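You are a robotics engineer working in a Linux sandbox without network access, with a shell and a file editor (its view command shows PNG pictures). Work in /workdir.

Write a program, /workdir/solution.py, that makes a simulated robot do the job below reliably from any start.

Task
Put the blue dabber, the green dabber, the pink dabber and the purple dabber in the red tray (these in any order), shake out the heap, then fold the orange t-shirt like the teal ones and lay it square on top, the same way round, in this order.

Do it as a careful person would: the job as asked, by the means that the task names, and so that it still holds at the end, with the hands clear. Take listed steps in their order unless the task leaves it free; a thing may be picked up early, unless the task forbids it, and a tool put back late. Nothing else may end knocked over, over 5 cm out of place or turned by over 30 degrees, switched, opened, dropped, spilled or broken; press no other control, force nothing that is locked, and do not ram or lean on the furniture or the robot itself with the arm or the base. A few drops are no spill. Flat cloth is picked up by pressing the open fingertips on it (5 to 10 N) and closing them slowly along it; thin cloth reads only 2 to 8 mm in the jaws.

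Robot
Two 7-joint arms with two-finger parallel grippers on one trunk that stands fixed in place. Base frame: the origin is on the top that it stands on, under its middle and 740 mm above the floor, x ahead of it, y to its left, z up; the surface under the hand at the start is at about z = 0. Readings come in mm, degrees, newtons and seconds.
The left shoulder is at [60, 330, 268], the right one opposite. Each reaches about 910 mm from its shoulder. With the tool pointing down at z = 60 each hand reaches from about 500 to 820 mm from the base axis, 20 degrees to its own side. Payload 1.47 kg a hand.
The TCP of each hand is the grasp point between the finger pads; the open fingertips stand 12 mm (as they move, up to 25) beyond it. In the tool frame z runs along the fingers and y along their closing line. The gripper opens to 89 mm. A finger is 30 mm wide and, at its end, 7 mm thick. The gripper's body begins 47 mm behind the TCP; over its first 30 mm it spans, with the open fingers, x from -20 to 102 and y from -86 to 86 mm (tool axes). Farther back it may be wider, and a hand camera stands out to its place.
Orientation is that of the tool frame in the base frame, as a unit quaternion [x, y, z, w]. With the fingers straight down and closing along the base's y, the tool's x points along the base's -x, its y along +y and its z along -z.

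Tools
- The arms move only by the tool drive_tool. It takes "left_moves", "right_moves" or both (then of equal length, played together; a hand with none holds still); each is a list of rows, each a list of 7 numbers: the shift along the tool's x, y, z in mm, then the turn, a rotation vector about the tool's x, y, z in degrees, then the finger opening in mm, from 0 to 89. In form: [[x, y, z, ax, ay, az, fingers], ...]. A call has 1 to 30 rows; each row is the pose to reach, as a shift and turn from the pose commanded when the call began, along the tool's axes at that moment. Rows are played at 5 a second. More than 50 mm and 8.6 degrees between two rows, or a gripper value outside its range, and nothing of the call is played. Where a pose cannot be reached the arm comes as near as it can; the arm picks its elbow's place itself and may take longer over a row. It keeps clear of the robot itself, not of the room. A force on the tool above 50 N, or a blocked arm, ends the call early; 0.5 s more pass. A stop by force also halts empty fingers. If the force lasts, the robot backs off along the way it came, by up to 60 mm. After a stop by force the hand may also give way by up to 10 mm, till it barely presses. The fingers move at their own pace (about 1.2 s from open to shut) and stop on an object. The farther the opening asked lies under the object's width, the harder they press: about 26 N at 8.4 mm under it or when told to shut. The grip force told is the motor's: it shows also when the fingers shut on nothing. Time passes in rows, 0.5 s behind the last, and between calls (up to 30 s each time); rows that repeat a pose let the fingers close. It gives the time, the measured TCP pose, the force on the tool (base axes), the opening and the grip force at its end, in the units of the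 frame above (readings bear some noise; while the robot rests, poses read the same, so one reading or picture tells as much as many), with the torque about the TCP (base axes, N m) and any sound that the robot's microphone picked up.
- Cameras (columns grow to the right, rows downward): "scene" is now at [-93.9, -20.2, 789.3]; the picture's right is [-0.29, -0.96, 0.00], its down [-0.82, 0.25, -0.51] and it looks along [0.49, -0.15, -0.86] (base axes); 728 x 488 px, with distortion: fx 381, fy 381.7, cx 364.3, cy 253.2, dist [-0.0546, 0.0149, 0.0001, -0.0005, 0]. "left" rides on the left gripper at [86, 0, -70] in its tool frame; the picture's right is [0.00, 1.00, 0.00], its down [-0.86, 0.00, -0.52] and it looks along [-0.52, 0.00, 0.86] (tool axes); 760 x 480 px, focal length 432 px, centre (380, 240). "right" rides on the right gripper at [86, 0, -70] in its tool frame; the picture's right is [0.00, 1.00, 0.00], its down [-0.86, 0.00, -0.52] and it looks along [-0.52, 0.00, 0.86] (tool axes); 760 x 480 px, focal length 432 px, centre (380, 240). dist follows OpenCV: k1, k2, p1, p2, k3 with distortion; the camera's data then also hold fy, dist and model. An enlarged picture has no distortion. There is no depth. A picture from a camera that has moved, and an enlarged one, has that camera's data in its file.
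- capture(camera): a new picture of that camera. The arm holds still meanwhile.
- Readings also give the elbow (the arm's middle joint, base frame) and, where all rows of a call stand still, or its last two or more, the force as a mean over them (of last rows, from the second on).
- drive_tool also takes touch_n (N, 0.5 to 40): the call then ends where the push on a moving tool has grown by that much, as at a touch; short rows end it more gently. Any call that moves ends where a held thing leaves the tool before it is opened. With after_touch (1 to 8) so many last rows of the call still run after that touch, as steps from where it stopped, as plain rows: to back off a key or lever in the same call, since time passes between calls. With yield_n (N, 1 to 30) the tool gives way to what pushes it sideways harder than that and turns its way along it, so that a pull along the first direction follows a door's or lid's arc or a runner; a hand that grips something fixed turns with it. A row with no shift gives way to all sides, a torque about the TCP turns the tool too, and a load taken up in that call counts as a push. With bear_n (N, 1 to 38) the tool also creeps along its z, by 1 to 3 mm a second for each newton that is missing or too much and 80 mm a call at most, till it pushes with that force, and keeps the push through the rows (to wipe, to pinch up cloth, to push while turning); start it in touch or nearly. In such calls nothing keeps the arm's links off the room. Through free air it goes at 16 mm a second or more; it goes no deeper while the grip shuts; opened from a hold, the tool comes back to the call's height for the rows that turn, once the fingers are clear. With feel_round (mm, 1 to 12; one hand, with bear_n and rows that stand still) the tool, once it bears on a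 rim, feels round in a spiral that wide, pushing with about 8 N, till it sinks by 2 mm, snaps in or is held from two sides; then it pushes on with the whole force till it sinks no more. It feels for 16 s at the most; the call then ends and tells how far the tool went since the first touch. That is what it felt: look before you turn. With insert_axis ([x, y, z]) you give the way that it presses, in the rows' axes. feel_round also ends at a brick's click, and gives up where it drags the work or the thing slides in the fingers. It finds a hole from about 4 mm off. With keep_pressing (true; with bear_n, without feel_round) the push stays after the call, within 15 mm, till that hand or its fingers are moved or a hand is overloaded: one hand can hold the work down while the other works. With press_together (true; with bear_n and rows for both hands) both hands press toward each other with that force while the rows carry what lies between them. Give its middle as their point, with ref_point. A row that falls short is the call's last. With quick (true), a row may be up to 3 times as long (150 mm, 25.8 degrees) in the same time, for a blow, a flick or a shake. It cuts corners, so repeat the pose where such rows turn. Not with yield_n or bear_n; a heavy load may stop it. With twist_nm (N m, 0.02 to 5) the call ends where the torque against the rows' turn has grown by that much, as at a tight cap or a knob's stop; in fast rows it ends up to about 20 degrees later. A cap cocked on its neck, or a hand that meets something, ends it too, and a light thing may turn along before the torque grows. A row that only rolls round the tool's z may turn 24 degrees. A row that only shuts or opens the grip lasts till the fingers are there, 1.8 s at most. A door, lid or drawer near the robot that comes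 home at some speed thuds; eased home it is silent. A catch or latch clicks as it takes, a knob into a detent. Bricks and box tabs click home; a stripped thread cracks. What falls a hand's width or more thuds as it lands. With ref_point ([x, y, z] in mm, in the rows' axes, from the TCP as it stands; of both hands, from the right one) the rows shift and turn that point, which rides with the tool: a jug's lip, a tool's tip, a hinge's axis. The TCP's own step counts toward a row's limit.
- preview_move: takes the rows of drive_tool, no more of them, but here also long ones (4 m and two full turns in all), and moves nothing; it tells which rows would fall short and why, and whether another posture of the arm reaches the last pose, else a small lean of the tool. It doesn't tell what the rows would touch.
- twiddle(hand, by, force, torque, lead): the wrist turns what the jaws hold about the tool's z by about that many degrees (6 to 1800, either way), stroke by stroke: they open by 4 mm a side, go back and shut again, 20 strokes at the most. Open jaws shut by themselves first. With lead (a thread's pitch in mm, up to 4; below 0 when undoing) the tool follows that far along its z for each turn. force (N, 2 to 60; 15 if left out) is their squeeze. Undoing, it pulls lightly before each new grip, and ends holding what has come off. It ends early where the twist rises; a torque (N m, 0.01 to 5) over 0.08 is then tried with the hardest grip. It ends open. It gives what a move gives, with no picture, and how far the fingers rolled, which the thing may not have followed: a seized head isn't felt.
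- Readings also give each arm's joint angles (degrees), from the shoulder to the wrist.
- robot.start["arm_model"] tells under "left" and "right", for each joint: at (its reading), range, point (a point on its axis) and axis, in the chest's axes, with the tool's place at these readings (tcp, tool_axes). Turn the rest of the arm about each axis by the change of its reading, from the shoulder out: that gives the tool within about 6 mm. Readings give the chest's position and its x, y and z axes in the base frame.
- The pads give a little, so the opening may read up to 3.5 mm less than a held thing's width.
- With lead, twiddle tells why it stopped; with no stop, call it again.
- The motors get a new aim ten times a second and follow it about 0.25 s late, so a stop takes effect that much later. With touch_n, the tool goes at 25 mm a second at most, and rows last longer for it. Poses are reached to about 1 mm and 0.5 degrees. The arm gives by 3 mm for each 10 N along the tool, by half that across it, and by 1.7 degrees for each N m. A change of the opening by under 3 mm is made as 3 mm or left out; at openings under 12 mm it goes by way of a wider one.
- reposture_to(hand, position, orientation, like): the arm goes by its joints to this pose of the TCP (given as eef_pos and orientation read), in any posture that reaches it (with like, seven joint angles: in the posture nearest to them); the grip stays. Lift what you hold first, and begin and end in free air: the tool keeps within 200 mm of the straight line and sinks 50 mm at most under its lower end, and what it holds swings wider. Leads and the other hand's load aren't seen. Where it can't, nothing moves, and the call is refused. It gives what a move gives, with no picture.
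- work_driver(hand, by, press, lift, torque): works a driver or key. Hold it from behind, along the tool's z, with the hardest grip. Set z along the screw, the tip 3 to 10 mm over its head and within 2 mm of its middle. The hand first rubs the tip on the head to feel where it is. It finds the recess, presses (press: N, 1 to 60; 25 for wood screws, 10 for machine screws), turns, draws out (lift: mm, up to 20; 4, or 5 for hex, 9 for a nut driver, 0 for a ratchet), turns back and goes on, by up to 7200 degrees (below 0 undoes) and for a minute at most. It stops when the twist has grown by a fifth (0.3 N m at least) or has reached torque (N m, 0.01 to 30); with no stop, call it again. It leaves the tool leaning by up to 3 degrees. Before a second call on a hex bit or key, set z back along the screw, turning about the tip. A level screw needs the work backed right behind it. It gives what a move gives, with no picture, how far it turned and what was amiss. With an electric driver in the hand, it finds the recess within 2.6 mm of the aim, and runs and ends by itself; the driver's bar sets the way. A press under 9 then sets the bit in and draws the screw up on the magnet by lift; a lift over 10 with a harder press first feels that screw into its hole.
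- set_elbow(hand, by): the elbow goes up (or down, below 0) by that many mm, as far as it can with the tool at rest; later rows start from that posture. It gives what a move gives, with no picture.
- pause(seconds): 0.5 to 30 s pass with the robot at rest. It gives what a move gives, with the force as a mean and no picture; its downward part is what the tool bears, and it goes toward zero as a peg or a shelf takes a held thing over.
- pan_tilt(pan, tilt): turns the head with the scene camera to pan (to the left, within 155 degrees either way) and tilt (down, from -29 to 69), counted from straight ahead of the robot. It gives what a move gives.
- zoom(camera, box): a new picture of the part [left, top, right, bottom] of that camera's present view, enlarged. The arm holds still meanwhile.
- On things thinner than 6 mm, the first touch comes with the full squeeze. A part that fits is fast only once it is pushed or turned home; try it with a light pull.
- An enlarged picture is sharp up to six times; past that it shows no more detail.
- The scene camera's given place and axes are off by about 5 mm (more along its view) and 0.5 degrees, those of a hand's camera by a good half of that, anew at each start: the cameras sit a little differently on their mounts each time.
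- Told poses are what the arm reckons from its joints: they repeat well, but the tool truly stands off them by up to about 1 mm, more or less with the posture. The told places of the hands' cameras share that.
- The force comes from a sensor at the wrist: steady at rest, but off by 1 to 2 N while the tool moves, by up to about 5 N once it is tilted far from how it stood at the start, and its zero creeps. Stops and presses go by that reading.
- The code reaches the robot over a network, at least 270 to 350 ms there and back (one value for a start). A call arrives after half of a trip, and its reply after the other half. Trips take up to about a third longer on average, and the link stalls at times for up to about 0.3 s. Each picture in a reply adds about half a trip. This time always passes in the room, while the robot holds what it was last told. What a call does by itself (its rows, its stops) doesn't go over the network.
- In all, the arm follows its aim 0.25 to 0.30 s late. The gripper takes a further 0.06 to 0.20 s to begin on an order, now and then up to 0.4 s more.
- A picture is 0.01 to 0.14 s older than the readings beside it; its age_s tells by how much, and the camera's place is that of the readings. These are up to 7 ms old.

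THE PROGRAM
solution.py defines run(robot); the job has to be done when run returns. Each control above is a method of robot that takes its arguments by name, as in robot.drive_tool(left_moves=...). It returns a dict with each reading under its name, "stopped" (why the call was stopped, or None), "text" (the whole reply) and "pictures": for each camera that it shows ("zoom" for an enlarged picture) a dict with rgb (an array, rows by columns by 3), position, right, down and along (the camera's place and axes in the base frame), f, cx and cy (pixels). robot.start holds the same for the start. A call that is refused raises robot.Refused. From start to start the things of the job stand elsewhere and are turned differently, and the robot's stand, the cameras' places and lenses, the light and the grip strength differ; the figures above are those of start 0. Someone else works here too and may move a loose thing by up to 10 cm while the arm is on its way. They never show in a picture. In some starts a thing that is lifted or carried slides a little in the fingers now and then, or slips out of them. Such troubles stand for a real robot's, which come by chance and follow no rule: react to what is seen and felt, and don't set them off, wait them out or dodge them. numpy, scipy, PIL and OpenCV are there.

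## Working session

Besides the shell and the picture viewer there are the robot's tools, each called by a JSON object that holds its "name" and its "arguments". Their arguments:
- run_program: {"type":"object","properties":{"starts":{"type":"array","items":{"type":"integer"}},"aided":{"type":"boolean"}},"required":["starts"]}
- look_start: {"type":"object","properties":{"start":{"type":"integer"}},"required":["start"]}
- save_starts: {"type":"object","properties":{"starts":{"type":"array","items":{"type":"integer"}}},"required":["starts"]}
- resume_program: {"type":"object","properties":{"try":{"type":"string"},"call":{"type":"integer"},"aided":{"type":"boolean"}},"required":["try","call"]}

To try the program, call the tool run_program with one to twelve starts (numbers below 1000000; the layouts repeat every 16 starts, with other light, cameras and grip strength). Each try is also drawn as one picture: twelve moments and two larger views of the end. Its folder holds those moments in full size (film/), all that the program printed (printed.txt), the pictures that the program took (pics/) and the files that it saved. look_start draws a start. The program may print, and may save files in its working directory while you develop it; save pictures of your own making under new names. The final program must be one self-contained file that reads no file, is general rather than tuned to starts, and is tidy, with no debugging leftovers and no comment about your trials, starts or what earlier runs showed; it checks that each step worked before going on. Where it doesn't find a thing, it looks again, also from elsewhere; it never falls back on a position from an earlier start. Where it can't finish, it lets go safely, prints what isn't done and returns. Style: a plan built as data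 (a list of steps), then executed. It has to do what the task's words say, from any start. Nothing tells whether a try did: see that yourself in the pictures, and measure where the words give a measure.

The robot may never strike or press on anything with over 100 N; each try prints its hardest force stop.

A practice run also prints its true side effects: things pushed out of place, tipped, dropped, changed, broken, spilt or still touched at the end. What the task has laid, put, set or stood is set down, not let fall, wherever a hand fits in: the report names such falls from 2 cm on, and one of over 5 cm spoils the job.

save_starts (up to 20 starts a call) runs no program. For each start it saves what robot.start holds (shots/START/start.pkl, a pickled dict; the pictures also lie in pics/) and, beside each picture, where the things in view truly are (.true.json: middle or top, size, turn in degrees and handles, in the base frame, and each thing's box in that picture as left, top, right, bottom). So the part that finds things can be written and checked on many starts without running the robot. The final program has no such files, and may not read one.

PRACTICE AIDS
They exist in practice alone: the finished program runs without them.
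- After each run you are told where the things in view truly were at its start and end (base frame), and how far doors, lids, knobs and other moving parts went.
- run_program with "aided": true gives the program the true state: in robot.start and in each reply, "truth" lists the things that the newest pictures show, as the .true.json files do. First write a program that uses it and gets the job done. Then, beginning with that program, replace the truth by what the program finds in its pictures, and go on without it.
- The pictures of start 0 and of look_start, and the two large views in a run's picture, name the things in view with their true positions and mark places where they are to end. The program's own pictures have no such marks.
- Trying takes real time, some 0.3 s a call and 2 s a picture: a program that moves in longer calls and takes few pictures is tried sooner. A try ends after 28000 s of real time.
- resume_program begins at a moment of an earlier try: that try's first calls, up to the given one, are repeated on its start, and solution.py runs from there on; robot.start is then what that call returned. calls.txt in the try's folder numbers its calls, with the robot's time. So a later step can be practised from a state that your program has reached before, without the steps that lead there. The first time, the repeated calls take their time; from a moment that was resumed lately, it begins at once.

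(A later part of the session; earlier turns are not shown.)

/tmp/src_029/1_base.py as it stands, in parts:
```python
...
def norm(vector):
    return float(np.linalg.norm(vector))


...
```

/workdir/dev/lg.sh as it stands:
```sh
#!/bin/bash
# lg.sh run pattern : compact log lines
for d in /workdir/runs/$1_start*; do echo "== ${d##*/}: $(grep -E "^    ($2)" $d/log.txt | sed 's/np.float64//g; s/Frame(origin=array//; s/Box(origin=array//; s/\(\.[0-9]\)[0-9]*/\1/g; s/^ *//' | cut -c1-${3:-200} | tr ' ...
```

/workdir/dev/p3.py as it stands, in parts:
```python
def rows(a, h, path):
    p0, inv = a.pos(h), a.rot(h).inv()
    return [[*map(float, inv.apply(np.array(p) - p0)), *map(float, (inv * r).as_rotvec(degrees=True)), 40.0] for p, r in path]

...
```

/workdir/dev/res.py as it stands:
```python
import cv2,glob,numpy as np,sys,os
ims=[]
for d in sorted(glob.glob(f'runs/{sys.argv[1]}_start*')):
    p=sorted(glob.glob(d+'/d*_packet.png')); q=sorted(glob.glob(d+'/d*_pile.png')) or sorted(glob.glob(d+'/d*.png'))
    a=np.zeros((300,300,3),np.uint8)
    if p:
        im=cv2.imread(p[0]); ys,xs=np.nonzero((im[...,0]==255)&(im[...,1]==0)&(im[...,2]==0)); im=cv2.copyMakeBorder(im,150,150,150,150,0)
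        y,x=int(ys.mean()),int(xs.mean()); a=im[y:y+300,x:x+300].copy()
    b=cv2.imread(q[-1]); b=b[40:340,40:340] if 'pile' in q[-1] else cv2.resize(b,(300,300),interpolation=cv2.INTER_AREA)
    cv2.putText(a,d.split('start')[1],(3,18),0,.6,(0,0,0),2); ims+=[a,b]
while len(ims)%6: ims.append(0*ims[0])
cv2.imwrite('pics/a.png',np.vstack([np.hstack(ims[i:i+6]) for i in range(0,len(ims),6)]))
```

{"name": "run_program", "arguments": {"starts": [96,97,98,99,100,101,102,105,106,107,108,111], "aided": true}}

```text
start 96: the program ran to its end; ended at 368 s after 194 calls; force stops 0; side effects: none; picture: runs/032_start96/film.png
truly, at the start (base frame, mm): dabber middle [461.0, -480.0, 31.0], turned -93.0 degrees; red tray top [264.0, -322.0, 4.0], turned 93.0 degrees; dabber middle [465.0, -400.0, 31.0], turned -93.0 degrees; dabber middle [389.0, -476.0, 31.0], turned -93.0 degrees; dabber middle [393.0, -396.0, 31.0], turned -93.0 degrees; orange t-shirt middle [305.0, -37.0, 33.0], its own corners (two of the hem, then the upper outer ends) [[231.0, -35.0, 2.0], [295.0, -30.0, 2.0], [346.0, -134.0, 1.0], [248.0, 41.0, 1.0]], the middle of its top edge [394.0, -54.0, 2.0], 20% lying open; white palette middle [427.0, -438.0, 5.0], turned 87.0 degrees; red tray middle [264.0, -322.0, 15.0], turned 93.0 degrees
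truly, at the end (base frame, mm): dabber middle [233.0, -289.0, 31.0], turned -58.0 degrees; red tray top [264.0, -322.0, 4.0], turned 93.0 degrees; dabber middle [237.0, -359.0, 31.0], turned -92.0 degrees; dabber middle [293.0, -282.0, 31.0], turned -57.0 degrees; dabber middle [296.0, -355.0, 31.0], turned -88.0 degrees; orange t-shirt middle [380.0, 313.0, 52.0], its own corners (two of the hem, then the upper outer ends) [[330.0, 217.0, 53.0], [240.0, 328.0, 53.0], [329.0, 284.0, 48.0], [331.0, 306.0, 47.0]], the middle of its top edge [283.0, 245.0, 43.0], 30% lying open; folded teal t-shirt middle [365.0, 316.0, 31.0], turned 118.0 degrees; white palette middle [427.0, -438.0, 5.0], turned 87.0 degrees; folded teal t-shirt middle [359.0, 311.0, 10.0], turned 116.0 degrees; red tray middle [264.0, -322.0, 15.0], turned 93.0 degrees
see that it lies square on the pile: the shirt is not folded neatly
Not done: see that it lies square on the pile; see that the dabbers are still in the tray

start 97: the program ran to its end; ended at 367 s after 197 calls; force stops 0; side effects: none; picture: runs/032_start97/film.png
truly, at the start (base frame, mm): dabber middle [399.0, -312.0, 31.0], turned 99.0 degrees; red tray top [269.0, -328.0, 4.0], turned 93.0 degrees; dabber middle [412.0, -391.0, 31.0], turned 99.0 degrees; dabber middle [470.0, -301.0, 31.0], turned 99.0 degrees; dabber middle [483.0, -380.0, 31.0], turned 99.0 degrees; orange t-shirt middle [295.0, -3.0, 33.0], its own corners (two of the hem, then the upper outer ends) [[369.0, -5.0, 2.0], [305.0, -10.0, 2.0], [254.0, 94.0, 1.0], [352.0, -81.0, 1.0]], the middle of its top edge [206.0, 14.0, 2.0], 20% lying open; white palette middle [441.0, -346.0, 5.0], turned -81.0 degrees; red tray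 middle [269.0, -328.0, 15.0], turned 93.0 degrees; grey shirt tray middle [95.0, -562.0, 43.0], turned 88.0 degrees
truly, at the end (base frame, mm): dabber middle [235.0, -293.0, 31.0], turned 108.0 degrees; red tray top [269.0, -328.0, 4.0], turned 93.0 degrees; dabber middle [239.0, -366.0, 31.0], turned 98.0 degrees; dabber middle [295.0, -293.0, 31.0], turned 104.0 degrees; dabber middle [299.0, -363.0, 31.0], turned 98.0 degrees; orange t-shirt middle [340.0, 334.0, 54.0], its own corners (two of the hem, then the upper outer ends) [[228.0, 286.0, 43.0], [251.0, 418.0, 54.0], [308.0, 399.0, 51.0], [309.0, 360.0, 49.0]], the middle of its top edge [223.0, 324.0, 47.0], 29% lying open; folded teal t-shirt middle [332.0, 339.0, 31.0], turned 80.0 degrees; white palette middle [441.0, -346.0, 5.0], turned -81.0 degrees; folded teal t-shirt middle [322.0, 342.0, 10.0], turned 78.0 degrees; red tray middle [269.0, -328.0, 15.0], turned 93.0 degrees
Done.

start 98: the program ran to its end; ended at 380 s after 195 calls; force stops 0; side effects: none; picture: runs/032_start98/film.png
truly, at the start (base frame, mm): dabber middle [411.0, -395.0, 31.0], turned 112.0 degrees; red tray top [241.0, -291.0, 4.0], turned 114.0 degrees; dabber middle [441.0, -470.0, 31.0], turned 112.0 degrees; dabber middle [478.0, -369.0, 31.0], turned 112.0 degrees; dabber middle [508.0, -443.0, 31.0], turned 112.0 degrees; orange t-shirt middle [305.0, 13.0, 33.0], its own corners (two of the hem, then the upper outer ends) [[231.0, 15.0, 2.0], [295.0, 20.0, 2.0], [346.0, -84.0, 1.0], [248.0, 91.0, 1.0]], the middle of its top edge [394.0, -4.0, 2.0], 20% lying open; white palette middle [459.0, -419.0, 5.0], turned -68.0 degrees; grey shirt tray middle [136.0, -561.0, 43.0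], turned 89.0 degrees; red tray middle [241.0, -291.0, 15.0], turned 114.0 degrees
truly, at the end (base frame, mm): dabber middle [194.0, -275.0, 31.0], turned 150.0 degrees; red tray top [241.0, -291.0, 4.0], turned 114.0 degrees; dabber middle [222.0, -336.0, 31.0], turned 130.0 degrees; dabber middle [250.0, -248.0, 31.0], turned 141.0 degrees; dabber middle [279.0, -313.0, 31.0], turned 131.0 degrees; orange t-shirt middle [387.0, 357.0, 55.0], its own corners (two of the hem, then the upper outer ends) [[279.0, 369.0, 52.0], [320.0, 447.0, 54.0], [342.0, 356.0, 66.0], [379.0, 414.0, 51.0]], the middle of its top edge [282.0, 392.0, 46.0], 28% lying open; folded teal t-shirt middle [381.0, 364.0, 31.0], turned 63.0 degrees; folded teal t-shirt middle [372.0, 360.0, 10.0], turned 60.0 degrees; white palette middle [459.0, -419.0, 5.0], turned -68.0 degrees; red tray middle [241.0, -291.0, 15.0], turned 114.0 degrees; grey shirt tray middle [136.0, -561.0, 43.0], turned 89.0 degrees
Done.

start 99: the program ran to its end; ended at 361 s after 195 calls; force stops 0; side effects: none; picture: runs/032_start99/film.png
truly, at the start (base frame, mm): dabber middle [572.0, -489.0, 31.0], turned -117.0 degrees; red tray top [303.0, -338.0, 4.0], turned 107.0 degrees; dabber middle [608.0, -417.0, 31.0], turned -117.0 degrees; dabber middle [508.0, -457.0, 31.0], turned -117.0 degrees; dabber middle [544.0, -385.0, 31.0], turned -117.0 degrees; orange t-shirt middle [405.0, -37.0, 33.0], its own corners (two of the hem, then the upper outer ends) [[331.0, -35.0, 2.0], [395.0, -30.0, 2.0], [446.0, -134.0, 1.0], [348.0, 41.0, 1.0]], the middle of its top edge [494.0, -54.0, 2.0], 20% lying open; red tray middle [303.0, -338.0, 15.0], turned 107.0 degrees;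 white palette middle [558.0, -437.0, 5.0], turned 63.0 degrees; grey shirt tray middle [220.0, -600.0, 43.0], turned 88.0 degrees
truly, at the end (base frame, mm): dabber middle [263.0, -313.0, 31.0], turned -94.0 degrees; red tray top [303.0, -338.0, 4.0], turned 107.0 degrees; dabber middle [283.0, -382.0, 31.0], turned -120.0 degrees; dabber middle [320.0, -295.0, 31.0], turned -93.0 degrees; dabber middle [341.0, -365.0, 31.0], turned -117.0 degrees; orange t-shirt middle [488.0, 353.0, 54.0], its own corners (two of the hem, then the upper outer ends) [[383.0, 347.0, 43.0], [419.0, 463.0, 51.0], [444.0, 364.0, 55.0], [460.0, 407.0, 46.0]], the middle of its top edge [376.0, 380.0, 45.0], 29% lying open; folded teal t-shirt middle [475.0, 351.0, 31.0], turned 69.0 degrees; folded teal t-shirt middle [466.0, 348.0, 10.0], turned 66.0 degrees; red tray middle [303.0, -338.0, 15.0], turned 107.0 degrees; white palette middle [558.0, -437.0, 5.0], turned 63.0 degrees; grey shirt tray middle [220.0, -600.0, 43.0], turned 88.0 degrees
Done.

start 100: the program ran to its end; ended at 363 s after 193 calls; force stops 0; side effects: none; picture: runs/032_start100/film.png
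truly, at the start (base frame, mm): dabber middle [547.0, -382.0, 31.0], turned -95.0 degrees; red tray top [313.0, -269.0, 4.0], turned 80.0 degrees; dabber middle [554.0, -302.0, 31.0], turned -95.0 degrees; dabber middle [475.0, -375.0, 31.0], turned -95.0 degrees; dabber middle [483.0, -296.0, 31.0], turned -95.0 degrees; orange t-shirt middle [345.0, -3.0, 33.0], its own corners (two of the hem, then the upper outer ends) [[419.0, -5.0, 2.0], [355.0, -10.0, 2.0], [304.0, 94.0, 1.0], [402.0, -81.0, 1.0]], the middle of its top edge [256.0, 14.0, 2.0], 20% lying open; grey shirt tray middle [118.0, -557.0, 43.0], turned 87.0 degrees; red tray middle [313.0, -269.0, 15.0], turned 80.0 degrees; white palette middle [515.0, -339.0, 5.0], turned 85.0 degrees
truly, at the end (base frame, mm): dabber middle [278.0, -300.0, 31.0], turned -77.0 degrees; red tray top [313.0, -269.0, 4.0], turned 80.0 degrees; dabber middle [292.0, -227.0, 31.0], turned -74.0 degrees; dabber middle [337.0, -311.0, 31.0], turned -85.0 degrees; dabber middle [353.0, -239.0, 31.0], turned -84.0 degrees; orange t-shirt middle [380.0, 352.0, 53.0], its own corners (two of the hem, then the upper outer ends) [[255.0, 338.0, 54.0], [321.0, 482.0, 55.0], [331.0, 362.0, 52.0], [378.0, 395.0, 46.0]], the middle of its top edge [274.0, 391.0, 43.0], 30% lying open; folded teal t-shirt middle [369.0, 358.0, 31.0], turned 62.0 degrees; folded teal t-shirt middle [361.0, 354.0, 10.0], turned 59.0 degrees; white palette middle [515.0, -339.0, 5.0], turned 85.0 degrees; red tray middle [313.0, -269.0, 15.0], turned 80.0 degrees
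Done.

start 101: the program ran to its end; ended at 352 s after 193 calls; force stops 0; side effects: none; picture: runs/032_start101/film.png
truly, at the start (base frame, mm): dabber middle [403.0, -346.0, 31.0], turned 157.0 degrees; red tray top [249.0, -317.0, 4.0], turned 88.0 degrees; dabber middle [477.0, -377.0, 31.0], turned 157.0 degrees; dabber middle [431.0, -279.0, 31.0], turned 157.0 degrees; dabber middle [505.0, -311.0, 31.0], turned 157.0 degrees; orange t-shirt middle [295.0, -53.0, 33.0], its own corners (two of the hem, then the upper outer ends) [[369.0, -55.0, 2.0], [305.0, -60.0, 2.0], [254.0, 44.0, 1.0], [352.0, -131.0, 1.0]], the middle of its top edge [206.0, -36.0, 2.0], 20% lying open; white palette middle [454.0, -328.0, 5.0], turned -23.0 degrees; folded teal t-shirt middle [349.0, 259.0, 31.0], turned 102.0 degrees; red tray middle [249.0, -317.0, 15.0], turned 88.0 degrees; folded teal t-shirt middle [338.0, 247.0, 10.0], turned 100.0 degrees
truly, at the end (base frame, mm): dabber middle [219.0, -354.0, 31.0], turned 152.0 degrees; red tray top [249.0, -317.0, 4.0], turned 88.0 degrees; dabber middle [223.0, -279.0, 31.0], turned -180.0 degrees; dabber middle [279.0, -355.0, 31.0], turned 143.0 degrees; dabber middle [282.0, -282.0, 31.0], turned 167.0 degrees; orange t-shirt middle [365.0, 262.0, 54.0], its own corners (two of the hem, then the upper outer ends) [[281.0, 196.0, 55.0], [251.0, 301.0, 46.0], [324.0, 238.0, 48.0], [326.0, 212.0, 48.0]], the middle of its top edge [248.0, 244.0, 43.0], 30% lying open; white palette middle [454.0, -328.0, 5.0], turned -23.0 degrees; folded teal t-shirt middle [349.0, 259.0, 31.0], turned 102.0 degrees; folded teal t-shirt middle [338.0, 247.0, 10.0], turned 100.0 degrees; red tray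 middle [249.0, -317.0, 15.0], turned 88.0 degrees
Done.

start 102: the program ran to its end; ended at 363 s after 193 calls; force stops 0; side effects: none; picture: runs/032_start102/film.png
truly, at the start (base frame, mm): dabber middle [543.0, -245.0, 31.0], turned 59.0 degrees; red tray top [314.0, -367.0, 4.0], turned 97.0 degrees; dabber middle [503.0, -314.0, 31.0], turned 59.0 degrees; dabber middle [605.0, -282.0, 31.0], turned 59.0 degrees; dabber middle [564.0, -351.0, 31.0], turned 59.0 degrees; orange t-shirt middle [395.0, -53.0, 33.0], its own corners (two of the hem, then the upper outer ends) [[469.0, -55.0, 2.0], [405.0, -60.0, 2.0], [354.0, 44.0, 1.0], [452.0, -131.0, 1.0]], the middle of its top edge [306.0, -36.0, 2.0], 20% lying open; red tray middle [314.0, -367.0, 15.0], turned 97.0 degrees; grey shirt tray middle [206.0, -610.0, 43.0], turned 89.0 degrees
truly, at the end (base frame, mm): dabber middle [278.0, -331.0, 31.0], turned 48.0 degrees; red tray top [314.0, -367.0, 4.0], turned 97.0 degrees; dabber middle [288.0, -403.0, 31.0], turned 39.0 degrees; dabber middle [338.0, -324.0, 31.0], turned 55.0 degrees; dabber middle [347.0, -396.0, 31.0], turned 47.0 degrees; orange t-shirt middle [192.0, -2.0, 19.0], its own corners (two of the hem, then the upper outer ends) [[282.0, -81.0, 3.0], [270.0, 73.0, 2.0], [190.0, -15.0, 5.0], [206.0, 35.0, 16.0]], the middle of its top edge [255.0, -7.0, 2.0], 24% lying open; folded teal t-shirt middle [449.0, 339.0, 31.0], turned 116.0 degrees; folded teal t-shirt middle [441.0, 334.0, 10.0], turned 113.0 degrees; red tray middle [314.0, -367.0, 15.0], turned 97.0 degrees; white palette middle [554.0, -298.0, 5.0], turned -121.0 degrees; grey shirt tray middle [206.0, -610.0, 43.0], turned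 89.0 degrees
lay it on the teal pile: a hand fell short of its pose
lay it on the teal pile: the shirt is not folded neatly
Not done: lay it on the teal pile; see that it lies square on the pile; see that the dabbers are still in the tray

start 105: the program ran to its end; ended at 381 s after 199 calls; force stops 0; side effects: none; picture: runs/032_start105/film.png
truly, at the start (base frame, mm): dabber middle [550.0, -425.0, 31.0], turned -91.0 degrees; red tray top [312.0, -340.0, 4.0], turned 85.0 degrees; dabber middle [551.0, -345.0, 31.0], turned -91.0 degrees; dabber middle [478.0, -424.0, 31.0], turned -91.0 degrees; dabber middle [479.0, -344.0, 31.0], turned -91.0 degrees; orange t-shirt middle [355.0, -37.0, 33.0], its own corners (two of the hem, then the upper outer ends) [[281.0, -35.0, 2.0], [345.0, -30.0, 2.0], [396.0, -134.0, 1.0], [298.0, 41.0, 1.0]], the middle of its top edge [444.0, -54.0, 2.0], 20% lying open; red tray middle [312.0, -340.0, 15.0], turned 85.0 degrees; grey shirt tray middle [135.0, -608.0, 43.0], turned 88.0 degrees; white palette middle [515.0, -384.0, 5.0], turned 89.0 degrees; folded teal t-shirt middle [402.0, 303.0, 31.0], turned 69.0 degrees
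truly, at the end (base frame, mm): dabber middle [283.0, -374.0, 31.0], turned -91.0 degrees; red tray top [312.0, -340.0, 4.0], turned 85.0 degrees; dabber middle [291.0, -302.0, 31.0], turned -82.0 degrees; dabber middle [338.0, -305.0, 31.0], turned -73.0 degrees; dabber middle [333.0, -373.0, 31.0], turned -98.0 degrees; orange t-shirt middle [415.0, 300.0, 55.0], its own corners (two of the hem, then the upper outer ends) [[304.0, 281.0, 43.0], [353.0, 397.0, 50.0], [369.0, 292.0, 58.0], [382.0, 346.0, 52.0]], the middle of its top edge [314.0, 348.0, 43.0], 30% lying open; folded teal t-shirt middle [402.0, 303.0, 31.0], turned 69.0 degrees; folded teal t-shirt middle [393.0, 300.0, 10.0], turned 66.0 degrees; white palette middle [515.0, -384.0, 5.0], turned 89.0 degrees; red tray middle [312.0, -340.0, 15.0], turned 85.0 degrees
Done.

start 106: the program ran to its end; ended at 387 s after 204 calls; force stops 0; side effects: none; picture: runs/032_start106/film.png
truly, at the start (base frame, mm): dabber middle [517.0, -429.0, 31.0], turned -93.0 degrees; red tray top [241.0, -314.0, 4.0], turned 89.0 degrees; dabber middle [521.0, -349.0, 31.0], turned -93.0 degrees; dabber middle [445.0, -425.0, 31.0], turned -93.0 degrees; dabber middle [449.0, -345.0, 31.0], turned -93.0 degrees; orange t-shirt middle [355.0, -37.0, 33.0], its own corners (two of the hem, then the upper outer ends) [[281.0, -35.0, 2.0], [345.0, -30.0, 2.0], [396.0, -134.0, 1.0], [298.0, 41.0, 1.0]], the middle of its top edge [444.0, -54.0, 2.0], 20% lying open; white palette middle [483.0, -387.0, 5.0], turned 87.0 degrees; red tray middle [241.0, -314.0, 15.0], turned 89.0 degrees; grey shirt tray middle [122.0, -603.0, 43.0], turned 90.0 degrees
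truly, at the end (base frame, mm): dabber middle [205.0, -350.0, 31.0], turned -88.0 degrees; red tray top [241.0, -314.0, 4.0], turned 89.0 degrees; dabber middle [208.0, -278.0, 31.0], turned -71.0 degrees; dabber middle [267.0, -349.0, 31.0], turned -84.0 degrees; dabber middle [267.0, -277.0, 31.0], turned -77.0 degrees; orange t-shirt middle [417.0, 332.0, 53.0], its own corners (two of the hem, then the upper outer ends) [[323.0, 264.0, 51.0], [290.0, 391.0, 56.0], [384.0, 305.0, 53.0], [372.0, 363.0, 49.0]], the middle of its top edge [310.0, 299.0, 45.0], 30% lying open; folded teal t-shirt middle [407.0, 333.0, 31.0], turned 97.0 degrees; folded teal t-shirt middle [395.0, 323.0, 10.0], turned 95.0 degrees; white palette middle [483.0, -387.0, 5.0], turned 87.0 degrees; red tray middle [241.0, -314.0, 15.0], turned 89.0 degrees
Done.

start 107: the program ran to its end; ended at 370 s after 193 calls; force stops 0; side effects: none; picture: runs/032_start107/film.png
truly, at the start (base frame, mm): dabber middle [501.0, -314.0, 31.0], turned 85.0 degrees; red tray top [321.0, -301.0, 4.0], turned 94.0 degrees; dabber middle [493.0, -394.0, 31.0], turned 85.0 degrees; dabber middle [572.0, -321.0, 31.0], turned 85.0 degrees; dabber middle [565.0, -400.0, 31.0], turned 85.0 degrees; orange t-shirt middle [395.0, -3.0, 33.0], its own corners (two of the hem, then the upper outer ends) [[469.0, -5.0, 2.0], [405.0, -10.0, 2.0], [354.0, 94.0, 1.0], [452.0, -81.0, 1.0]], the middle of its top edge [306.0, 14.0, 2.0], 20% lying open; grey shirt tray middle [222.0, -553.0, 43.0], turned 90.0 degrees; red tray middle [321.0, -301.0, 15.0], turned 94.0 degrees; white palette middle [533.0, -357.0, 5.0], turned -95.0 degrees
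truly, at the end (base frame, mm): dabber middle [290.0, -334.0, 31.0], turned 82.0 degrees; red tray top [321.0, -301.0, 4.0], turned 94.0 degrees; dabber middle [282.0, -263.0, 31.0], turned 107.0 degrees; dabber middle [350.0, -330.0, 31.0], turned 83.0 degrees; dabber middle [343.0, -258.0, 31.0], turned 106.0 degrees; orange t-shirt middle [506.0, 359.0, 53.0], its own corners (two of the hem, then the upper outer ends) [[400.0, 301.0, 52.0], [400.0, 444.0, 54.0], [474.0, 336.0, 56.0], [465.0, 405.0, 49.0]], the middle of its top edge [394.0, 360.0, 43.0], 30% lying open; folded teal t-shirt middle [490.0, 364.0, 31.0], turned 84.0 degrees; folded teal t-shirt middle [480.0, 367.0, 10.0], turned 81.0 degrees; white palette middle [533.0, -357.0, 5.0], turned -95.0 degrees; red tray middle [321.0, -301.0, 15.0], turned 94.0 degrees; grey shirt tray middle [222.0, -553.0, 43.0], turned 90.0 degrees
Done.

start 108: the program ran to its end; ended at 377 s after 195 calls; force stops 0; side effects: none; picture: runs/032_start108/film.png
truly, at the start (base frame, mm): dabber middle [553.0, -432.0, 31.0], turned -82.0 degrees; red tray top [321.0, -320.0, 4.0], turned 84.0 degrees; dabber middle [542.0, -353.0, 31.0], turned -82.0 degrees; dabber middle [482.0, -442.0, 31.0], turned -82.0 degrees; dabber middle [471.0, -363.0, 31.0], turned -82.0 degrees; orange t-shirt middle [355.0, 13.0, 33.0], its own corners (two of the hem, then the upper outer ends) [[281.0, 15.0, 2.0], [345.0, 20.0, 2.0], [396.0, -84.0, 1.0], [298.0, 91.0, 1.0]], the middle of its top edge [444.0, -4.0, 2.0], 20% lying open; white palette middle [512.0, -398.0, 5.0], turned 98.0 degrees; red tray middle [321.0, -320.0, 15.0], turned 84.0 degrees; grey shirt tray middle [137.0, -559.0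, 43.0], turned 91.0 degrees
truly, at the end (base frame, mm): dabber middle [285.0, -353.0, 31.0], turned -76.0 degrees; red tray top [321.0, -320.0, 4.0], turned 84.0 degrees; dabber middle [295.0, -279.0, 31.0], turned -67.0 degrees; dabber middle [345.0, -358.0, 31.0], turned -73.0 degrees; dabber middle [354.0, -286.0, 31.0], turned -69.0 degrees; orange t-shirt middle [434.0, 378.0, 54.0], its own corners (two of the hem, then the upper outer ends) [[307.0, 363.0, 46.0], [359.0, 481.0, 53.0], [392.0, 367.0, 54.0], [431.0, 427.0, 55.0]], the middle of its top edge [326.0, 401.0, 46.0], 29% lying open; folded teal t-shirt middle [433.0, 380.0, 31.0], turned 67.0 degrees; folded teal t-shirt middle [424.0, 376.0, 10.0], turned 65.0 degrees; white palette middle [512.0, -398.0, 5.0], turned 98.0 degrees; red tray middle [321.0, -320.0, 15.0], turned 84.0 degrees; grey shirt tray middle [137.0, -559.0, 43.0], turned 91.0 degrees
Done.

start 111: the program ran to its end; ended at 373 s after 195 calls; force stops 0; side effects: none; picture: runs/032_start111/film.png
truly, at the start (base frame, mm): dabber middle [592.0, -397.0, 31.0], turned -91.0 degrees; red tray top [329.0, -325.0, 4.0], turned 81.0 degrees; dabber middle [594.0, -317.0, 31.0], turned -91.0 degrees; dabber middle [520.0, -396.0, 31.0], turned -91.0 degrees; dabber middle [522.0, -316.0, 31.0], turned -91.0 degrees; orange t-shirt middle [405.0, -37.0, 33.0], its own corners (two of the hem, then the upper outer ends) [[331.0, -35.0, 2.0], [395.0, -30.0, 2.0], [446.0, -134.0, 1.0], [348.0, 41.0, 1.0]], the middle of its top edge [494.0, -54.0, 2.0], 20% lying open; red tray middle [329.0, -325.0, 15.0], turned 81.0 degrees; white palette middle [557.0, -356.0, 5.0], turned 89.0 degrees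; grey shirt tray middle [202.0, -613.0, 43.0], turned 88.0 degrees; folded teal t-shirt middle [440.0, 258.0, 31.0], turned 75.0 degrees; folded teal t-shirt middle [430.0, 258.0, 10.0], turned 72.0 degrees
truly, at the end (base frame, mm): dabber middle [293.0, -352.0, 31.0], turned -90.0 degrees; red tray top [329.0, -325.0, 4.0], turned 81.0 degrees; dabber middle [303.0, -281.0, 31.0], turned -83.0 degrees; dabber middle [352.0, -363.0, 31.0], turned -90.0 degrees; dabber middle [363.0, -291.0, 31.0], turned -86.0 degrees; orange t-shirt middle [448.0, 253.0, 54.0], its own corners (two of the hem, then the upper outer ends) [[340.0, 210.0, 45.0], [368.0, 334.0, 53.0], [405.0, 242.0, 53.0], [417.0, 299.0, 50.0]], the middle of its top edge [332.0, 272.0, 43.0], 30% lying open; folded teal t-shirt middle [440.0, 258.0, 31.0], turned 75.0 degrees; red tray middle [329.0, -325.0, 15.0], turned 81.0 degrees; folded teal t-shirt middle [430.0, 258.0, 10.0], turned 72.0 degrees; white palette middle [560.0, -355.0, 5.0], turned 87.0 degrees; grey shirt tray middle [202.0, -613.0, 43.0], turned 88.0 degrees
Done.
```

```bash
cd /workdir && dev/lg.sh 032 "packet|SETB|T " 130; python3 dev/res.py 032
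```

```text
== 032_start100: packet [471.8 17.7] -2.5 [227.6 197.9] filled 93;packet [374.6 362.2] -25.3 [216.2 207.1] filled 94;T [[ 98. 99.] [-100. 98.] [ -96. -93.] [ 109. -88.]] neck [-103. -16.] 43.0 own [[ -95. -71.] [-103. 87.] [ -39. -15.] [ -12. 36.];
== 032_start101: packet [428. -68.7] -9.8 [218.2 192.5] filled 94;packet [354.7 257.9] 12.6 [220.3 197.3] filled 95;T [[106. -97.] [113. 91.] [-79. 112.] [-86. -93.]] neck [-101. 13.] 43.0 own [[-80. -42.] [-85. 67.] [-28. -11.] [-33. -37.]] 80.0;
== 032_start102: packet [485.9 -16.6] -1.4 [225.2 199.1] filled 93;SETBACK a hand fell short of its pose;packet [202.1 -8.7] 1.1 [169. 221.4] filled 91;SETBACK the shirt is not folded neatly;T [[-354. -335.] [-255. -131.] [-397. -77.] [-478. -237.]] neck [-329. -218.] 2.0 own [[-338. -297.] [-279. -154.] [-390. -196.] [;
== 032_start105: packet [474.9 -49.5] -10.7 [220.4 184.2] filled 94;packet [404.6 305. ] -23.2 [222.5 209.8] filled 88;T [[111. 87.] [-73. 108.] [-97. -82.] [105. -87.]] neck [-100. 12.] 43.0 own [[-86. -55.] [-80. 71.] [-29. -22.] [-35. 33.]] 76.0;
== 032_start106: packet [468.2 -13.2] -2.5 [221.3 198.7] filled 95;packet [410.1 331.6] 11.0 [222.3 208. ] filled 94;T [[ 112. -94.] [ 103. 95.] [-100. 96.] [ -94. -101.]] neck [-101. -20.] 45.0 own [[ -93. -56.] [-107. 74.] [ -27. -25.] [ -30. 34;
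== 032_start107: packet [474.5 6. ] 1.0 [224.1 192.5] filled 93;packet [496.9 360.4] -0.7 [224.8 209.9] filled 92;T [[ 124. -89.] [ 108. 97.] [ -91. 92.] [ -76. -115.]] neck [-95. -14.] 43.0 own [[-84. -72.] [-97. 70.] [-13. -31.] [-29. 37.]] 8;
== 032_start108: packet [462.2 4.3] 0.3 [232. 187.9] filled 96;packet [428.6 380. ] -18.7 [219.7 199.5] filled 94;T [[ 98. 90.] [-100. 88.] [-103. -100.] [ 104. -84.]] neck [-106. -20.] 46.0 own [[-110. -62.] [-105. 67.] [ -33. -27.] [ -18. 43.;
== 032_start111: packet [515. -89.2] -13.6 [219.5 192.6] filled 94;packet [439.8 257.1] -11.6 [228.2 206.8] filled 91;T [[ 105. 84.] [ -89. 93.] [ -86. -104.] [ 107. -89.]] neck [-107. -9.] 43.0 own [[-85. -68.] [-86. 59.] [-29. -22.] [-31. 37.]] 7;
== 032_start96: packet [423.2 -13.7] -4.3 [224.5 195.2] filled 93;packet [370.2 312.6] 34.9 [223.7 213.3] filled 90;SETBACK the shirt is not folded neatly;T [[ 117. -92.] [ 105. 91.] [ -96. 85.] [ -63. -114.]] neck [-105. -19.] 43.0 own [[ -77. -67.] [-101. 74.] [ -45. -8.] [ -33. 10.;
== 032_start97: packet [430.5 7. ] -0.1 [219.2 194.1] filled 96;packet [331.3 339.9] -5.0 [223.1 212.2] filled 93;T [[ 103. 89.] [ -89. 94.] [ -92. -107.] [ 106. -93.]] neck [-106. -32.] 47.0 own [[-95. -69.] [-92. 65.] [-33. 55.] [-26. 16.]] 8;
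== 032_start98: packet [424.7 -27.8] -4.9 [225.4 182.5] filled 94;packet [377.9 362.8] -24.0 [225.1 203.6] filled 94;T [[102. 93.] [-87. 93.] [-84. -98.] [111. -81.]] neck [-102. -16.] 46.0 own [[-95. -38.] [-92. 50.] [-32. -22.] [-25. 47.]] 80.0;
== 032_start99: packet [474.8 -14.9] -0.1 [218.6 190. ] filled 94;packet [480.3 357. ] -17.4 [223.6 211.2] filled 92;T [[ 106. 93.] [ -89. 100.] [ -79. -103.] [ 114. -74.]] neck [-106. -9.] 45.0 own [[-88. -37.] [-94. 84.] [-36. -0.] [-36. 46.]] 8;
```

View /workdir/pics/a.png

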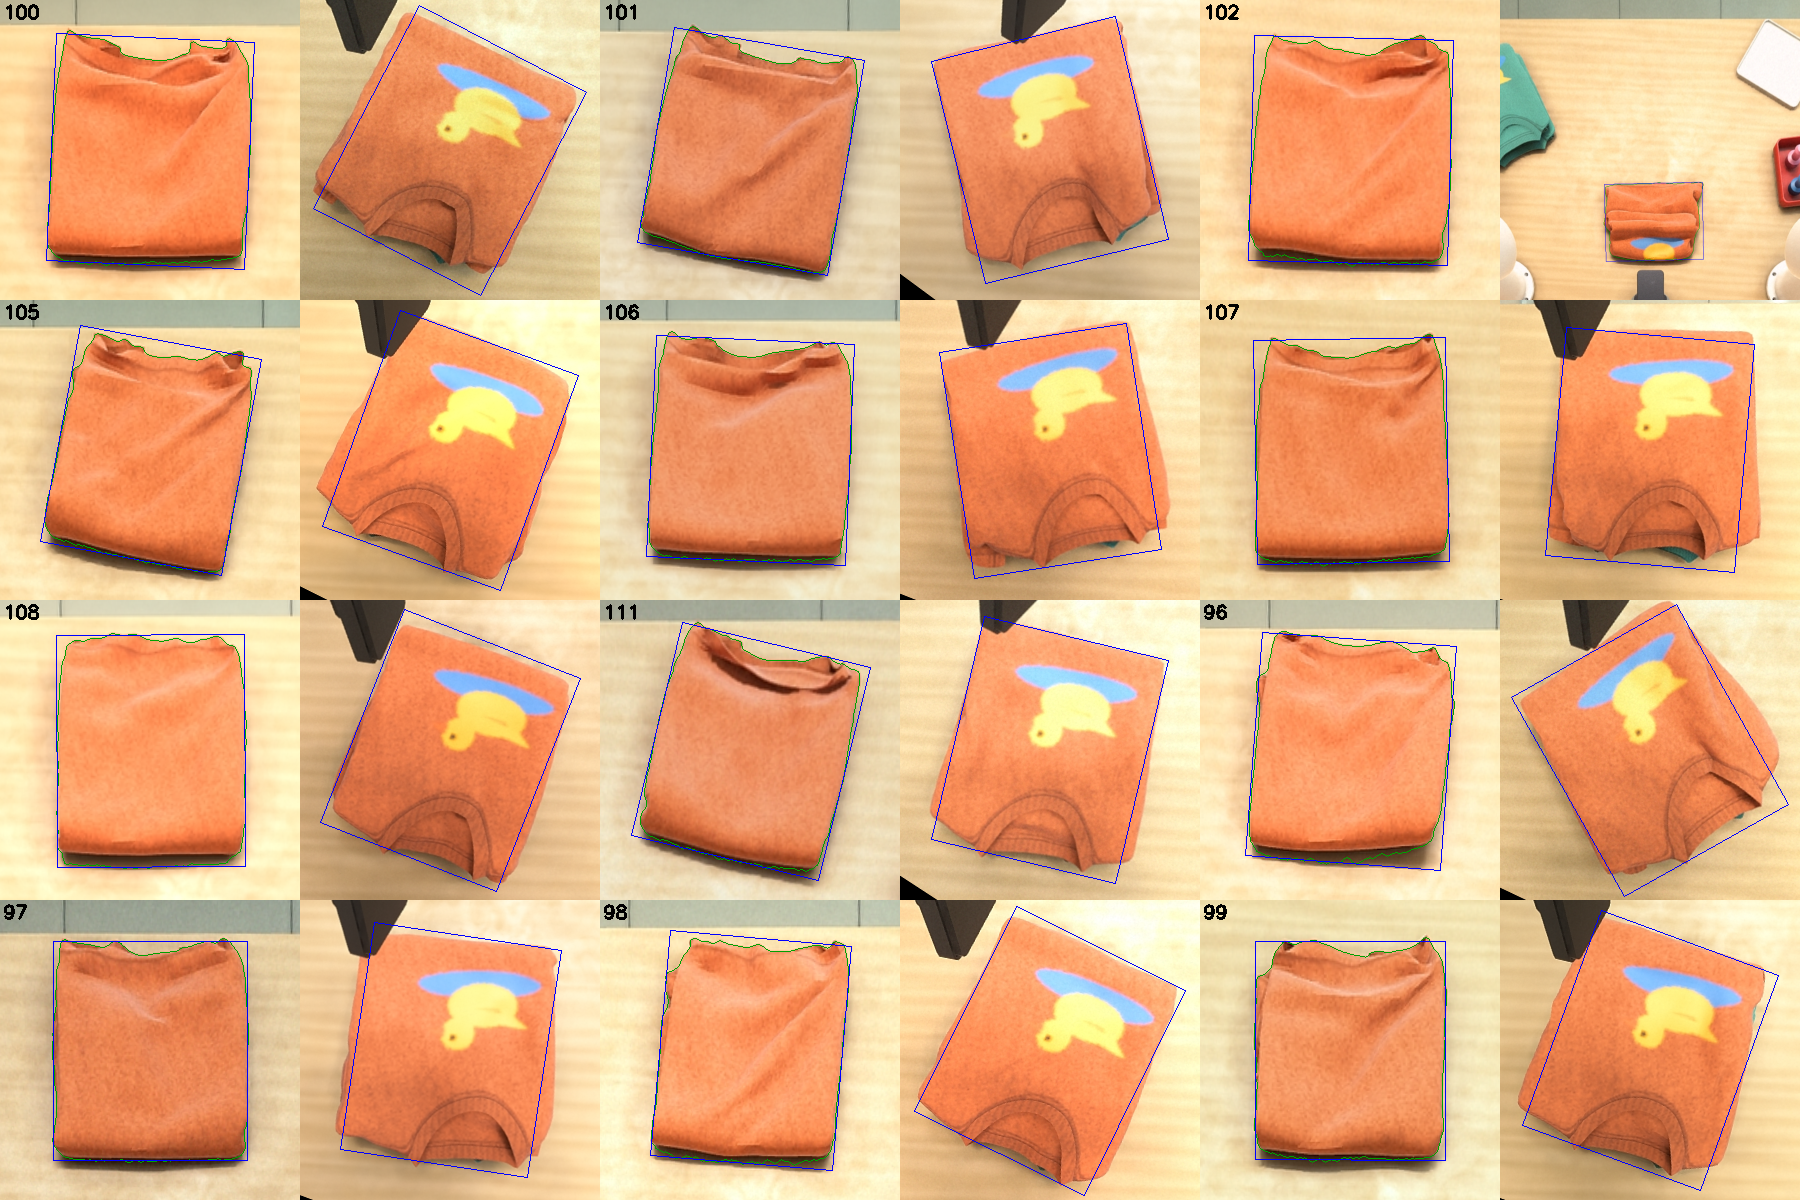

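```bash
cd /workdir && grep -B3 -m1 SETBACK runs/032_start102/log.txt | cut -c1-330; cat > dev/q1.py <<'EOF'
import glob,re,sys,json,numpy as np
np.set_printoptions(suppress=True,precision=0,linewidth=200)
for d in sorted(glob.glob(f'/workdir/runs/{sys.argv[1]}_*')):
    L=open(d+'/log.txt').read().split('\n'); step=None; rows=[]
    for l in L:
        if 'STEP' in l: step=l.split('STEP ')[1]; first=True
        m=re.match(r'    truth (\[\[.*?\]\]) neck (\[.*?\]).*mid (\[.*?\]) corners (.*)',l)
        if m: rows.append((step,np.array(json.loads(m[1])),np.array(json.loads(m[2])),np.array(json.loads(m[3])),np.array(json.loads(m[4]))))
    out=d.split('start')[1]
    def ang(v): return np.degrees(np.arctan2(v[1],v[0]))
    for name in ('fold in the left','fold the shirt in half'):
        r=[r for r in rows if r[0].startswith(name)]
        if not r: continue
        _,own,neck,mid,c=r[0]; hm=own[:2].mean(0); e=own[0]-own[1]; e*=np.sign(e[1])
        out+=f' | axis {ang(neck-hm):5.1f} hemnormal {ang(e)-90:5.1f}'; ax=ang(neck-hm)
        if 'half' in name:
            c=c[np.argsort(c[:,0])]; out+=f' cornersaxis {ang(c[2:].mean(0)-c[:2].mean(0)):5.1f} w {np.linalg.norm(c[0]-c[1]):.0f},{np.linalg.norm(c[2]-c[3]):.0f}'
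    r=[r for r in rows if r[0].startswith('lay it')]
    n=np.array([-np.sin(np.radians(ax)),np.cos(np.radians(ax)),0])
    for _,own,neck,mid,c in r[:2]:
        out+=f' | z{mid[2]:.0f} neck-hem {(neck-own[:2].mean(0))@n:4.0f}'
        if mid[2]<30:
            c=c[np.argsort(c[:,0])]; e=c[0]-c[1]; e=e*np.sign(e[1]); out+=f' foldnormal {ang(e)-90:5.1f}'
    print(out)
EOF
python3 dev/q1.py 032; python3 - <<'EOF'
import cv2,glob,numpy as np
ims=[]
for d in sorted(glob.glob('/workdir/runs/032_*')):
    im=cv2.imread(glob.glob(d+'/d*_half.png')[0]); ys,xs=np.nonzero((im[...,0]==0)&(im[...,1]==160)&(im[...,2]==0)); im=cv2.copyMakeBorder(im,240,240,150,150,0)
    y,x=(ys.min()+ys.max())//2,(xs.min()+xs.max())//2; a=im[y:y+480,x:x+300].copy(); cv2.putText(a,d.split('start')[1],(3,18),0,.6,(0,0,0),2); ims.append(a)
cv2.imwrite('/workdir/pics/b.png',np.vstack([np.hstack(ims[:6]),np.hstack(ims[6:])]))
EOF
sed -n '/^def flat_shirt/,/^def /p' src/7_shake.py
```

```text
#177 drive lift_packet t=332/1292 |l [530,53,299] w7.1 F[0,-1,-1] e[141,283] j5,122 |r [522,-86,301] w6.9 F[0,0,0] e[122,-296] j3,122 
    truth [[545, -79, 80], [545, 50, 90], [520, -33, 180], [533, 35, 177]] neck [515.0, -19.0, 79.0] open 0.1 top 296.0 mid [534.0, -15.0, 196.0] corners [[578, 79], [524, 79], [514, -104], [567, -120]]
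#179 drive lay_on_pile t=335/1331 |l [328,321,298] w6.9 F[3,-6,-1] e[8,350] j-11,116 |r [386,183,298] w6.4 F[-2,5,-1] e[216,-117] j14,126 right hand out of reach, approached as far as the arm can: row 11 (row 11: the arm is stretched; short by 11.0 mm and 1.0 degrees)
    SETBACK a hand fell short of its pose
100 | axis  -1.1 hemnormal  -0.8 cornersaxis  -1.5 w 176,154 | z13 neck-hem    4 foldnormal  -1.2 | z195 neck-hem  -12
101 | axis -13.0 hemnormal  -7.6 cornersaxis -13.1 w 177,162 | z15 neck-hem    3 foldnormal -11.3 | z196 neck-hem    6
102 | axis  -6.0 hemnormal  -7.3 cornersaxis  -4.4 w 174,157 | z14 neck-hem  -10 foldnormal  -3.1 | z196 neck-hem   -8
105 | axis -13.4 hemnormal   0.0 cornersaxis -12.0 w 171,158 | z14 neck-hem  -13 foldnormal -12.2 | z189 neck-hem    7
106 | axis  -4.2 hemnormal  -0.9 cornersaxis  -1.1 w 177,126 | z13 neck-hem  -12 foldnormal  -1.5 | z195 neck-hem  -16
107 | axis  -0.8 hemnormal  22.0 cornersaxis  -0.3 w 175,160 | z13 neck-hem   -8 foldnormal   0.3 | z188 neck-hem   -0
108 | axis  -3.7 hemnormal   1.1 cornersaxis  -1.1 w 166,176 | z13 neck-hem  -18 foldnormal   0.3 | z190 neck-hem  -15
111 | axis -12.9 hemnormal  -4.4 cornersaxis -12.2 w 176,160 | z14 neck-hem    0 foldnormal -13.0 | z190 neck-hem   -4
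96 | axis  -4.9 hemnormal  -5.2 cornersaxis  -7.1 w 174,157 | z14 neck-hem   -2 foldnormal  -2.3 | z195 neck-hem  -11
97 | axis  -1.3 hemnormal  -5.3 cornersaxis   1.3 w 175,161 | z14 neck-hem  -10 foldnormal   2.2 | z189 neck-hem  -26
98 | axis -10.5 hemnormal  14.4 cornersaxis  -8.4 w 169,152 | z14 neck-hem  -14 foldnormal  -4.3 | z193 neck-hem  -14
99 | axis  -5.3 hemnormal   7.6 cornersaxis  -2.0 w 169,170 | z14 neck-hem   -9 foldnormal  -1.3 | z189 neck-hem  -16
def flat_shirt(cloth, heading, folded=()):
    """The frame (middle of the hem, heading to the collar) of the shirt, if it lies flat on its front.

    folded names the sides (1 left, -1 right) that should be folded in. Gives None if it does not lie like that.
    """
    reach = np.array([(STRIP_WIDTH if side in folded else SHIRT_WIDTH) / 2 for side in (1, -1)])
    if len(cloth.points) < 0.8 * SHIRT_LENGTH * reach.sum() or cloth.shows_print:
        return None
    frame, stations = Frame(cloth.middle, heading), np.arange(50, 400 if len(folded) == 2 else 240, 20)
    for _ in range(3):
        hem = [cloth.edge(frame.world([60, across]), frame.heading + 180) for across in reach * [0.65, -0.65]]
        frame = Frame(frame.world([60 - np.mean(hem), 0]), frame.heading)
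        left, right = (ndimage.median_filter([cloth.edge(frame.world([along, 0]), frame.heading + turn, 2)
                                              for along in stations], 5) for turn in (90, -90))
        slope, offset = np.polyfit(stations, (left - reach[0] - right + reach[1]) / 2, 1)
        frame = Frame(frame.world([0, offset]), frame.heading + np.degrees(np.arctan(slope)))
    shoulders = [(across, drop) for across, drop in ((-105, 32), (-55, 6), (0, 14), (55, 6), (105, 32))
                 if -reach[1] < across < reach[0]]
    top = [100 + cloth.edge(frame.world([100, across]), frame.heading) - SHIRT_LENGTH + drop for across, drop in shoulders]
    beyond = [np.percentile(side * frame.local(cloth.points)[:, 1], 99.9) - STRIP_WIDTH / 2 for side in folded]
    note("flat?", frame.origin, round(frame.heading, 1), "hem", round(hem[0] - hem[1]), "widths", (left + right)[::3], "top", np.array(top), "beyond", np.array(beyond))  #DEV
    is_flat = (np.abs(left + right - reach.sum()).max() < (20 if folded else 28) and abs(hem[0] - hem[1]) < 22
               and np.abs(top).max() < 24 and max(beyond, default=0) < 17 and abs(frame.heading) < 25)
    return frame if is_flat else None


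def shake_out(job):
```

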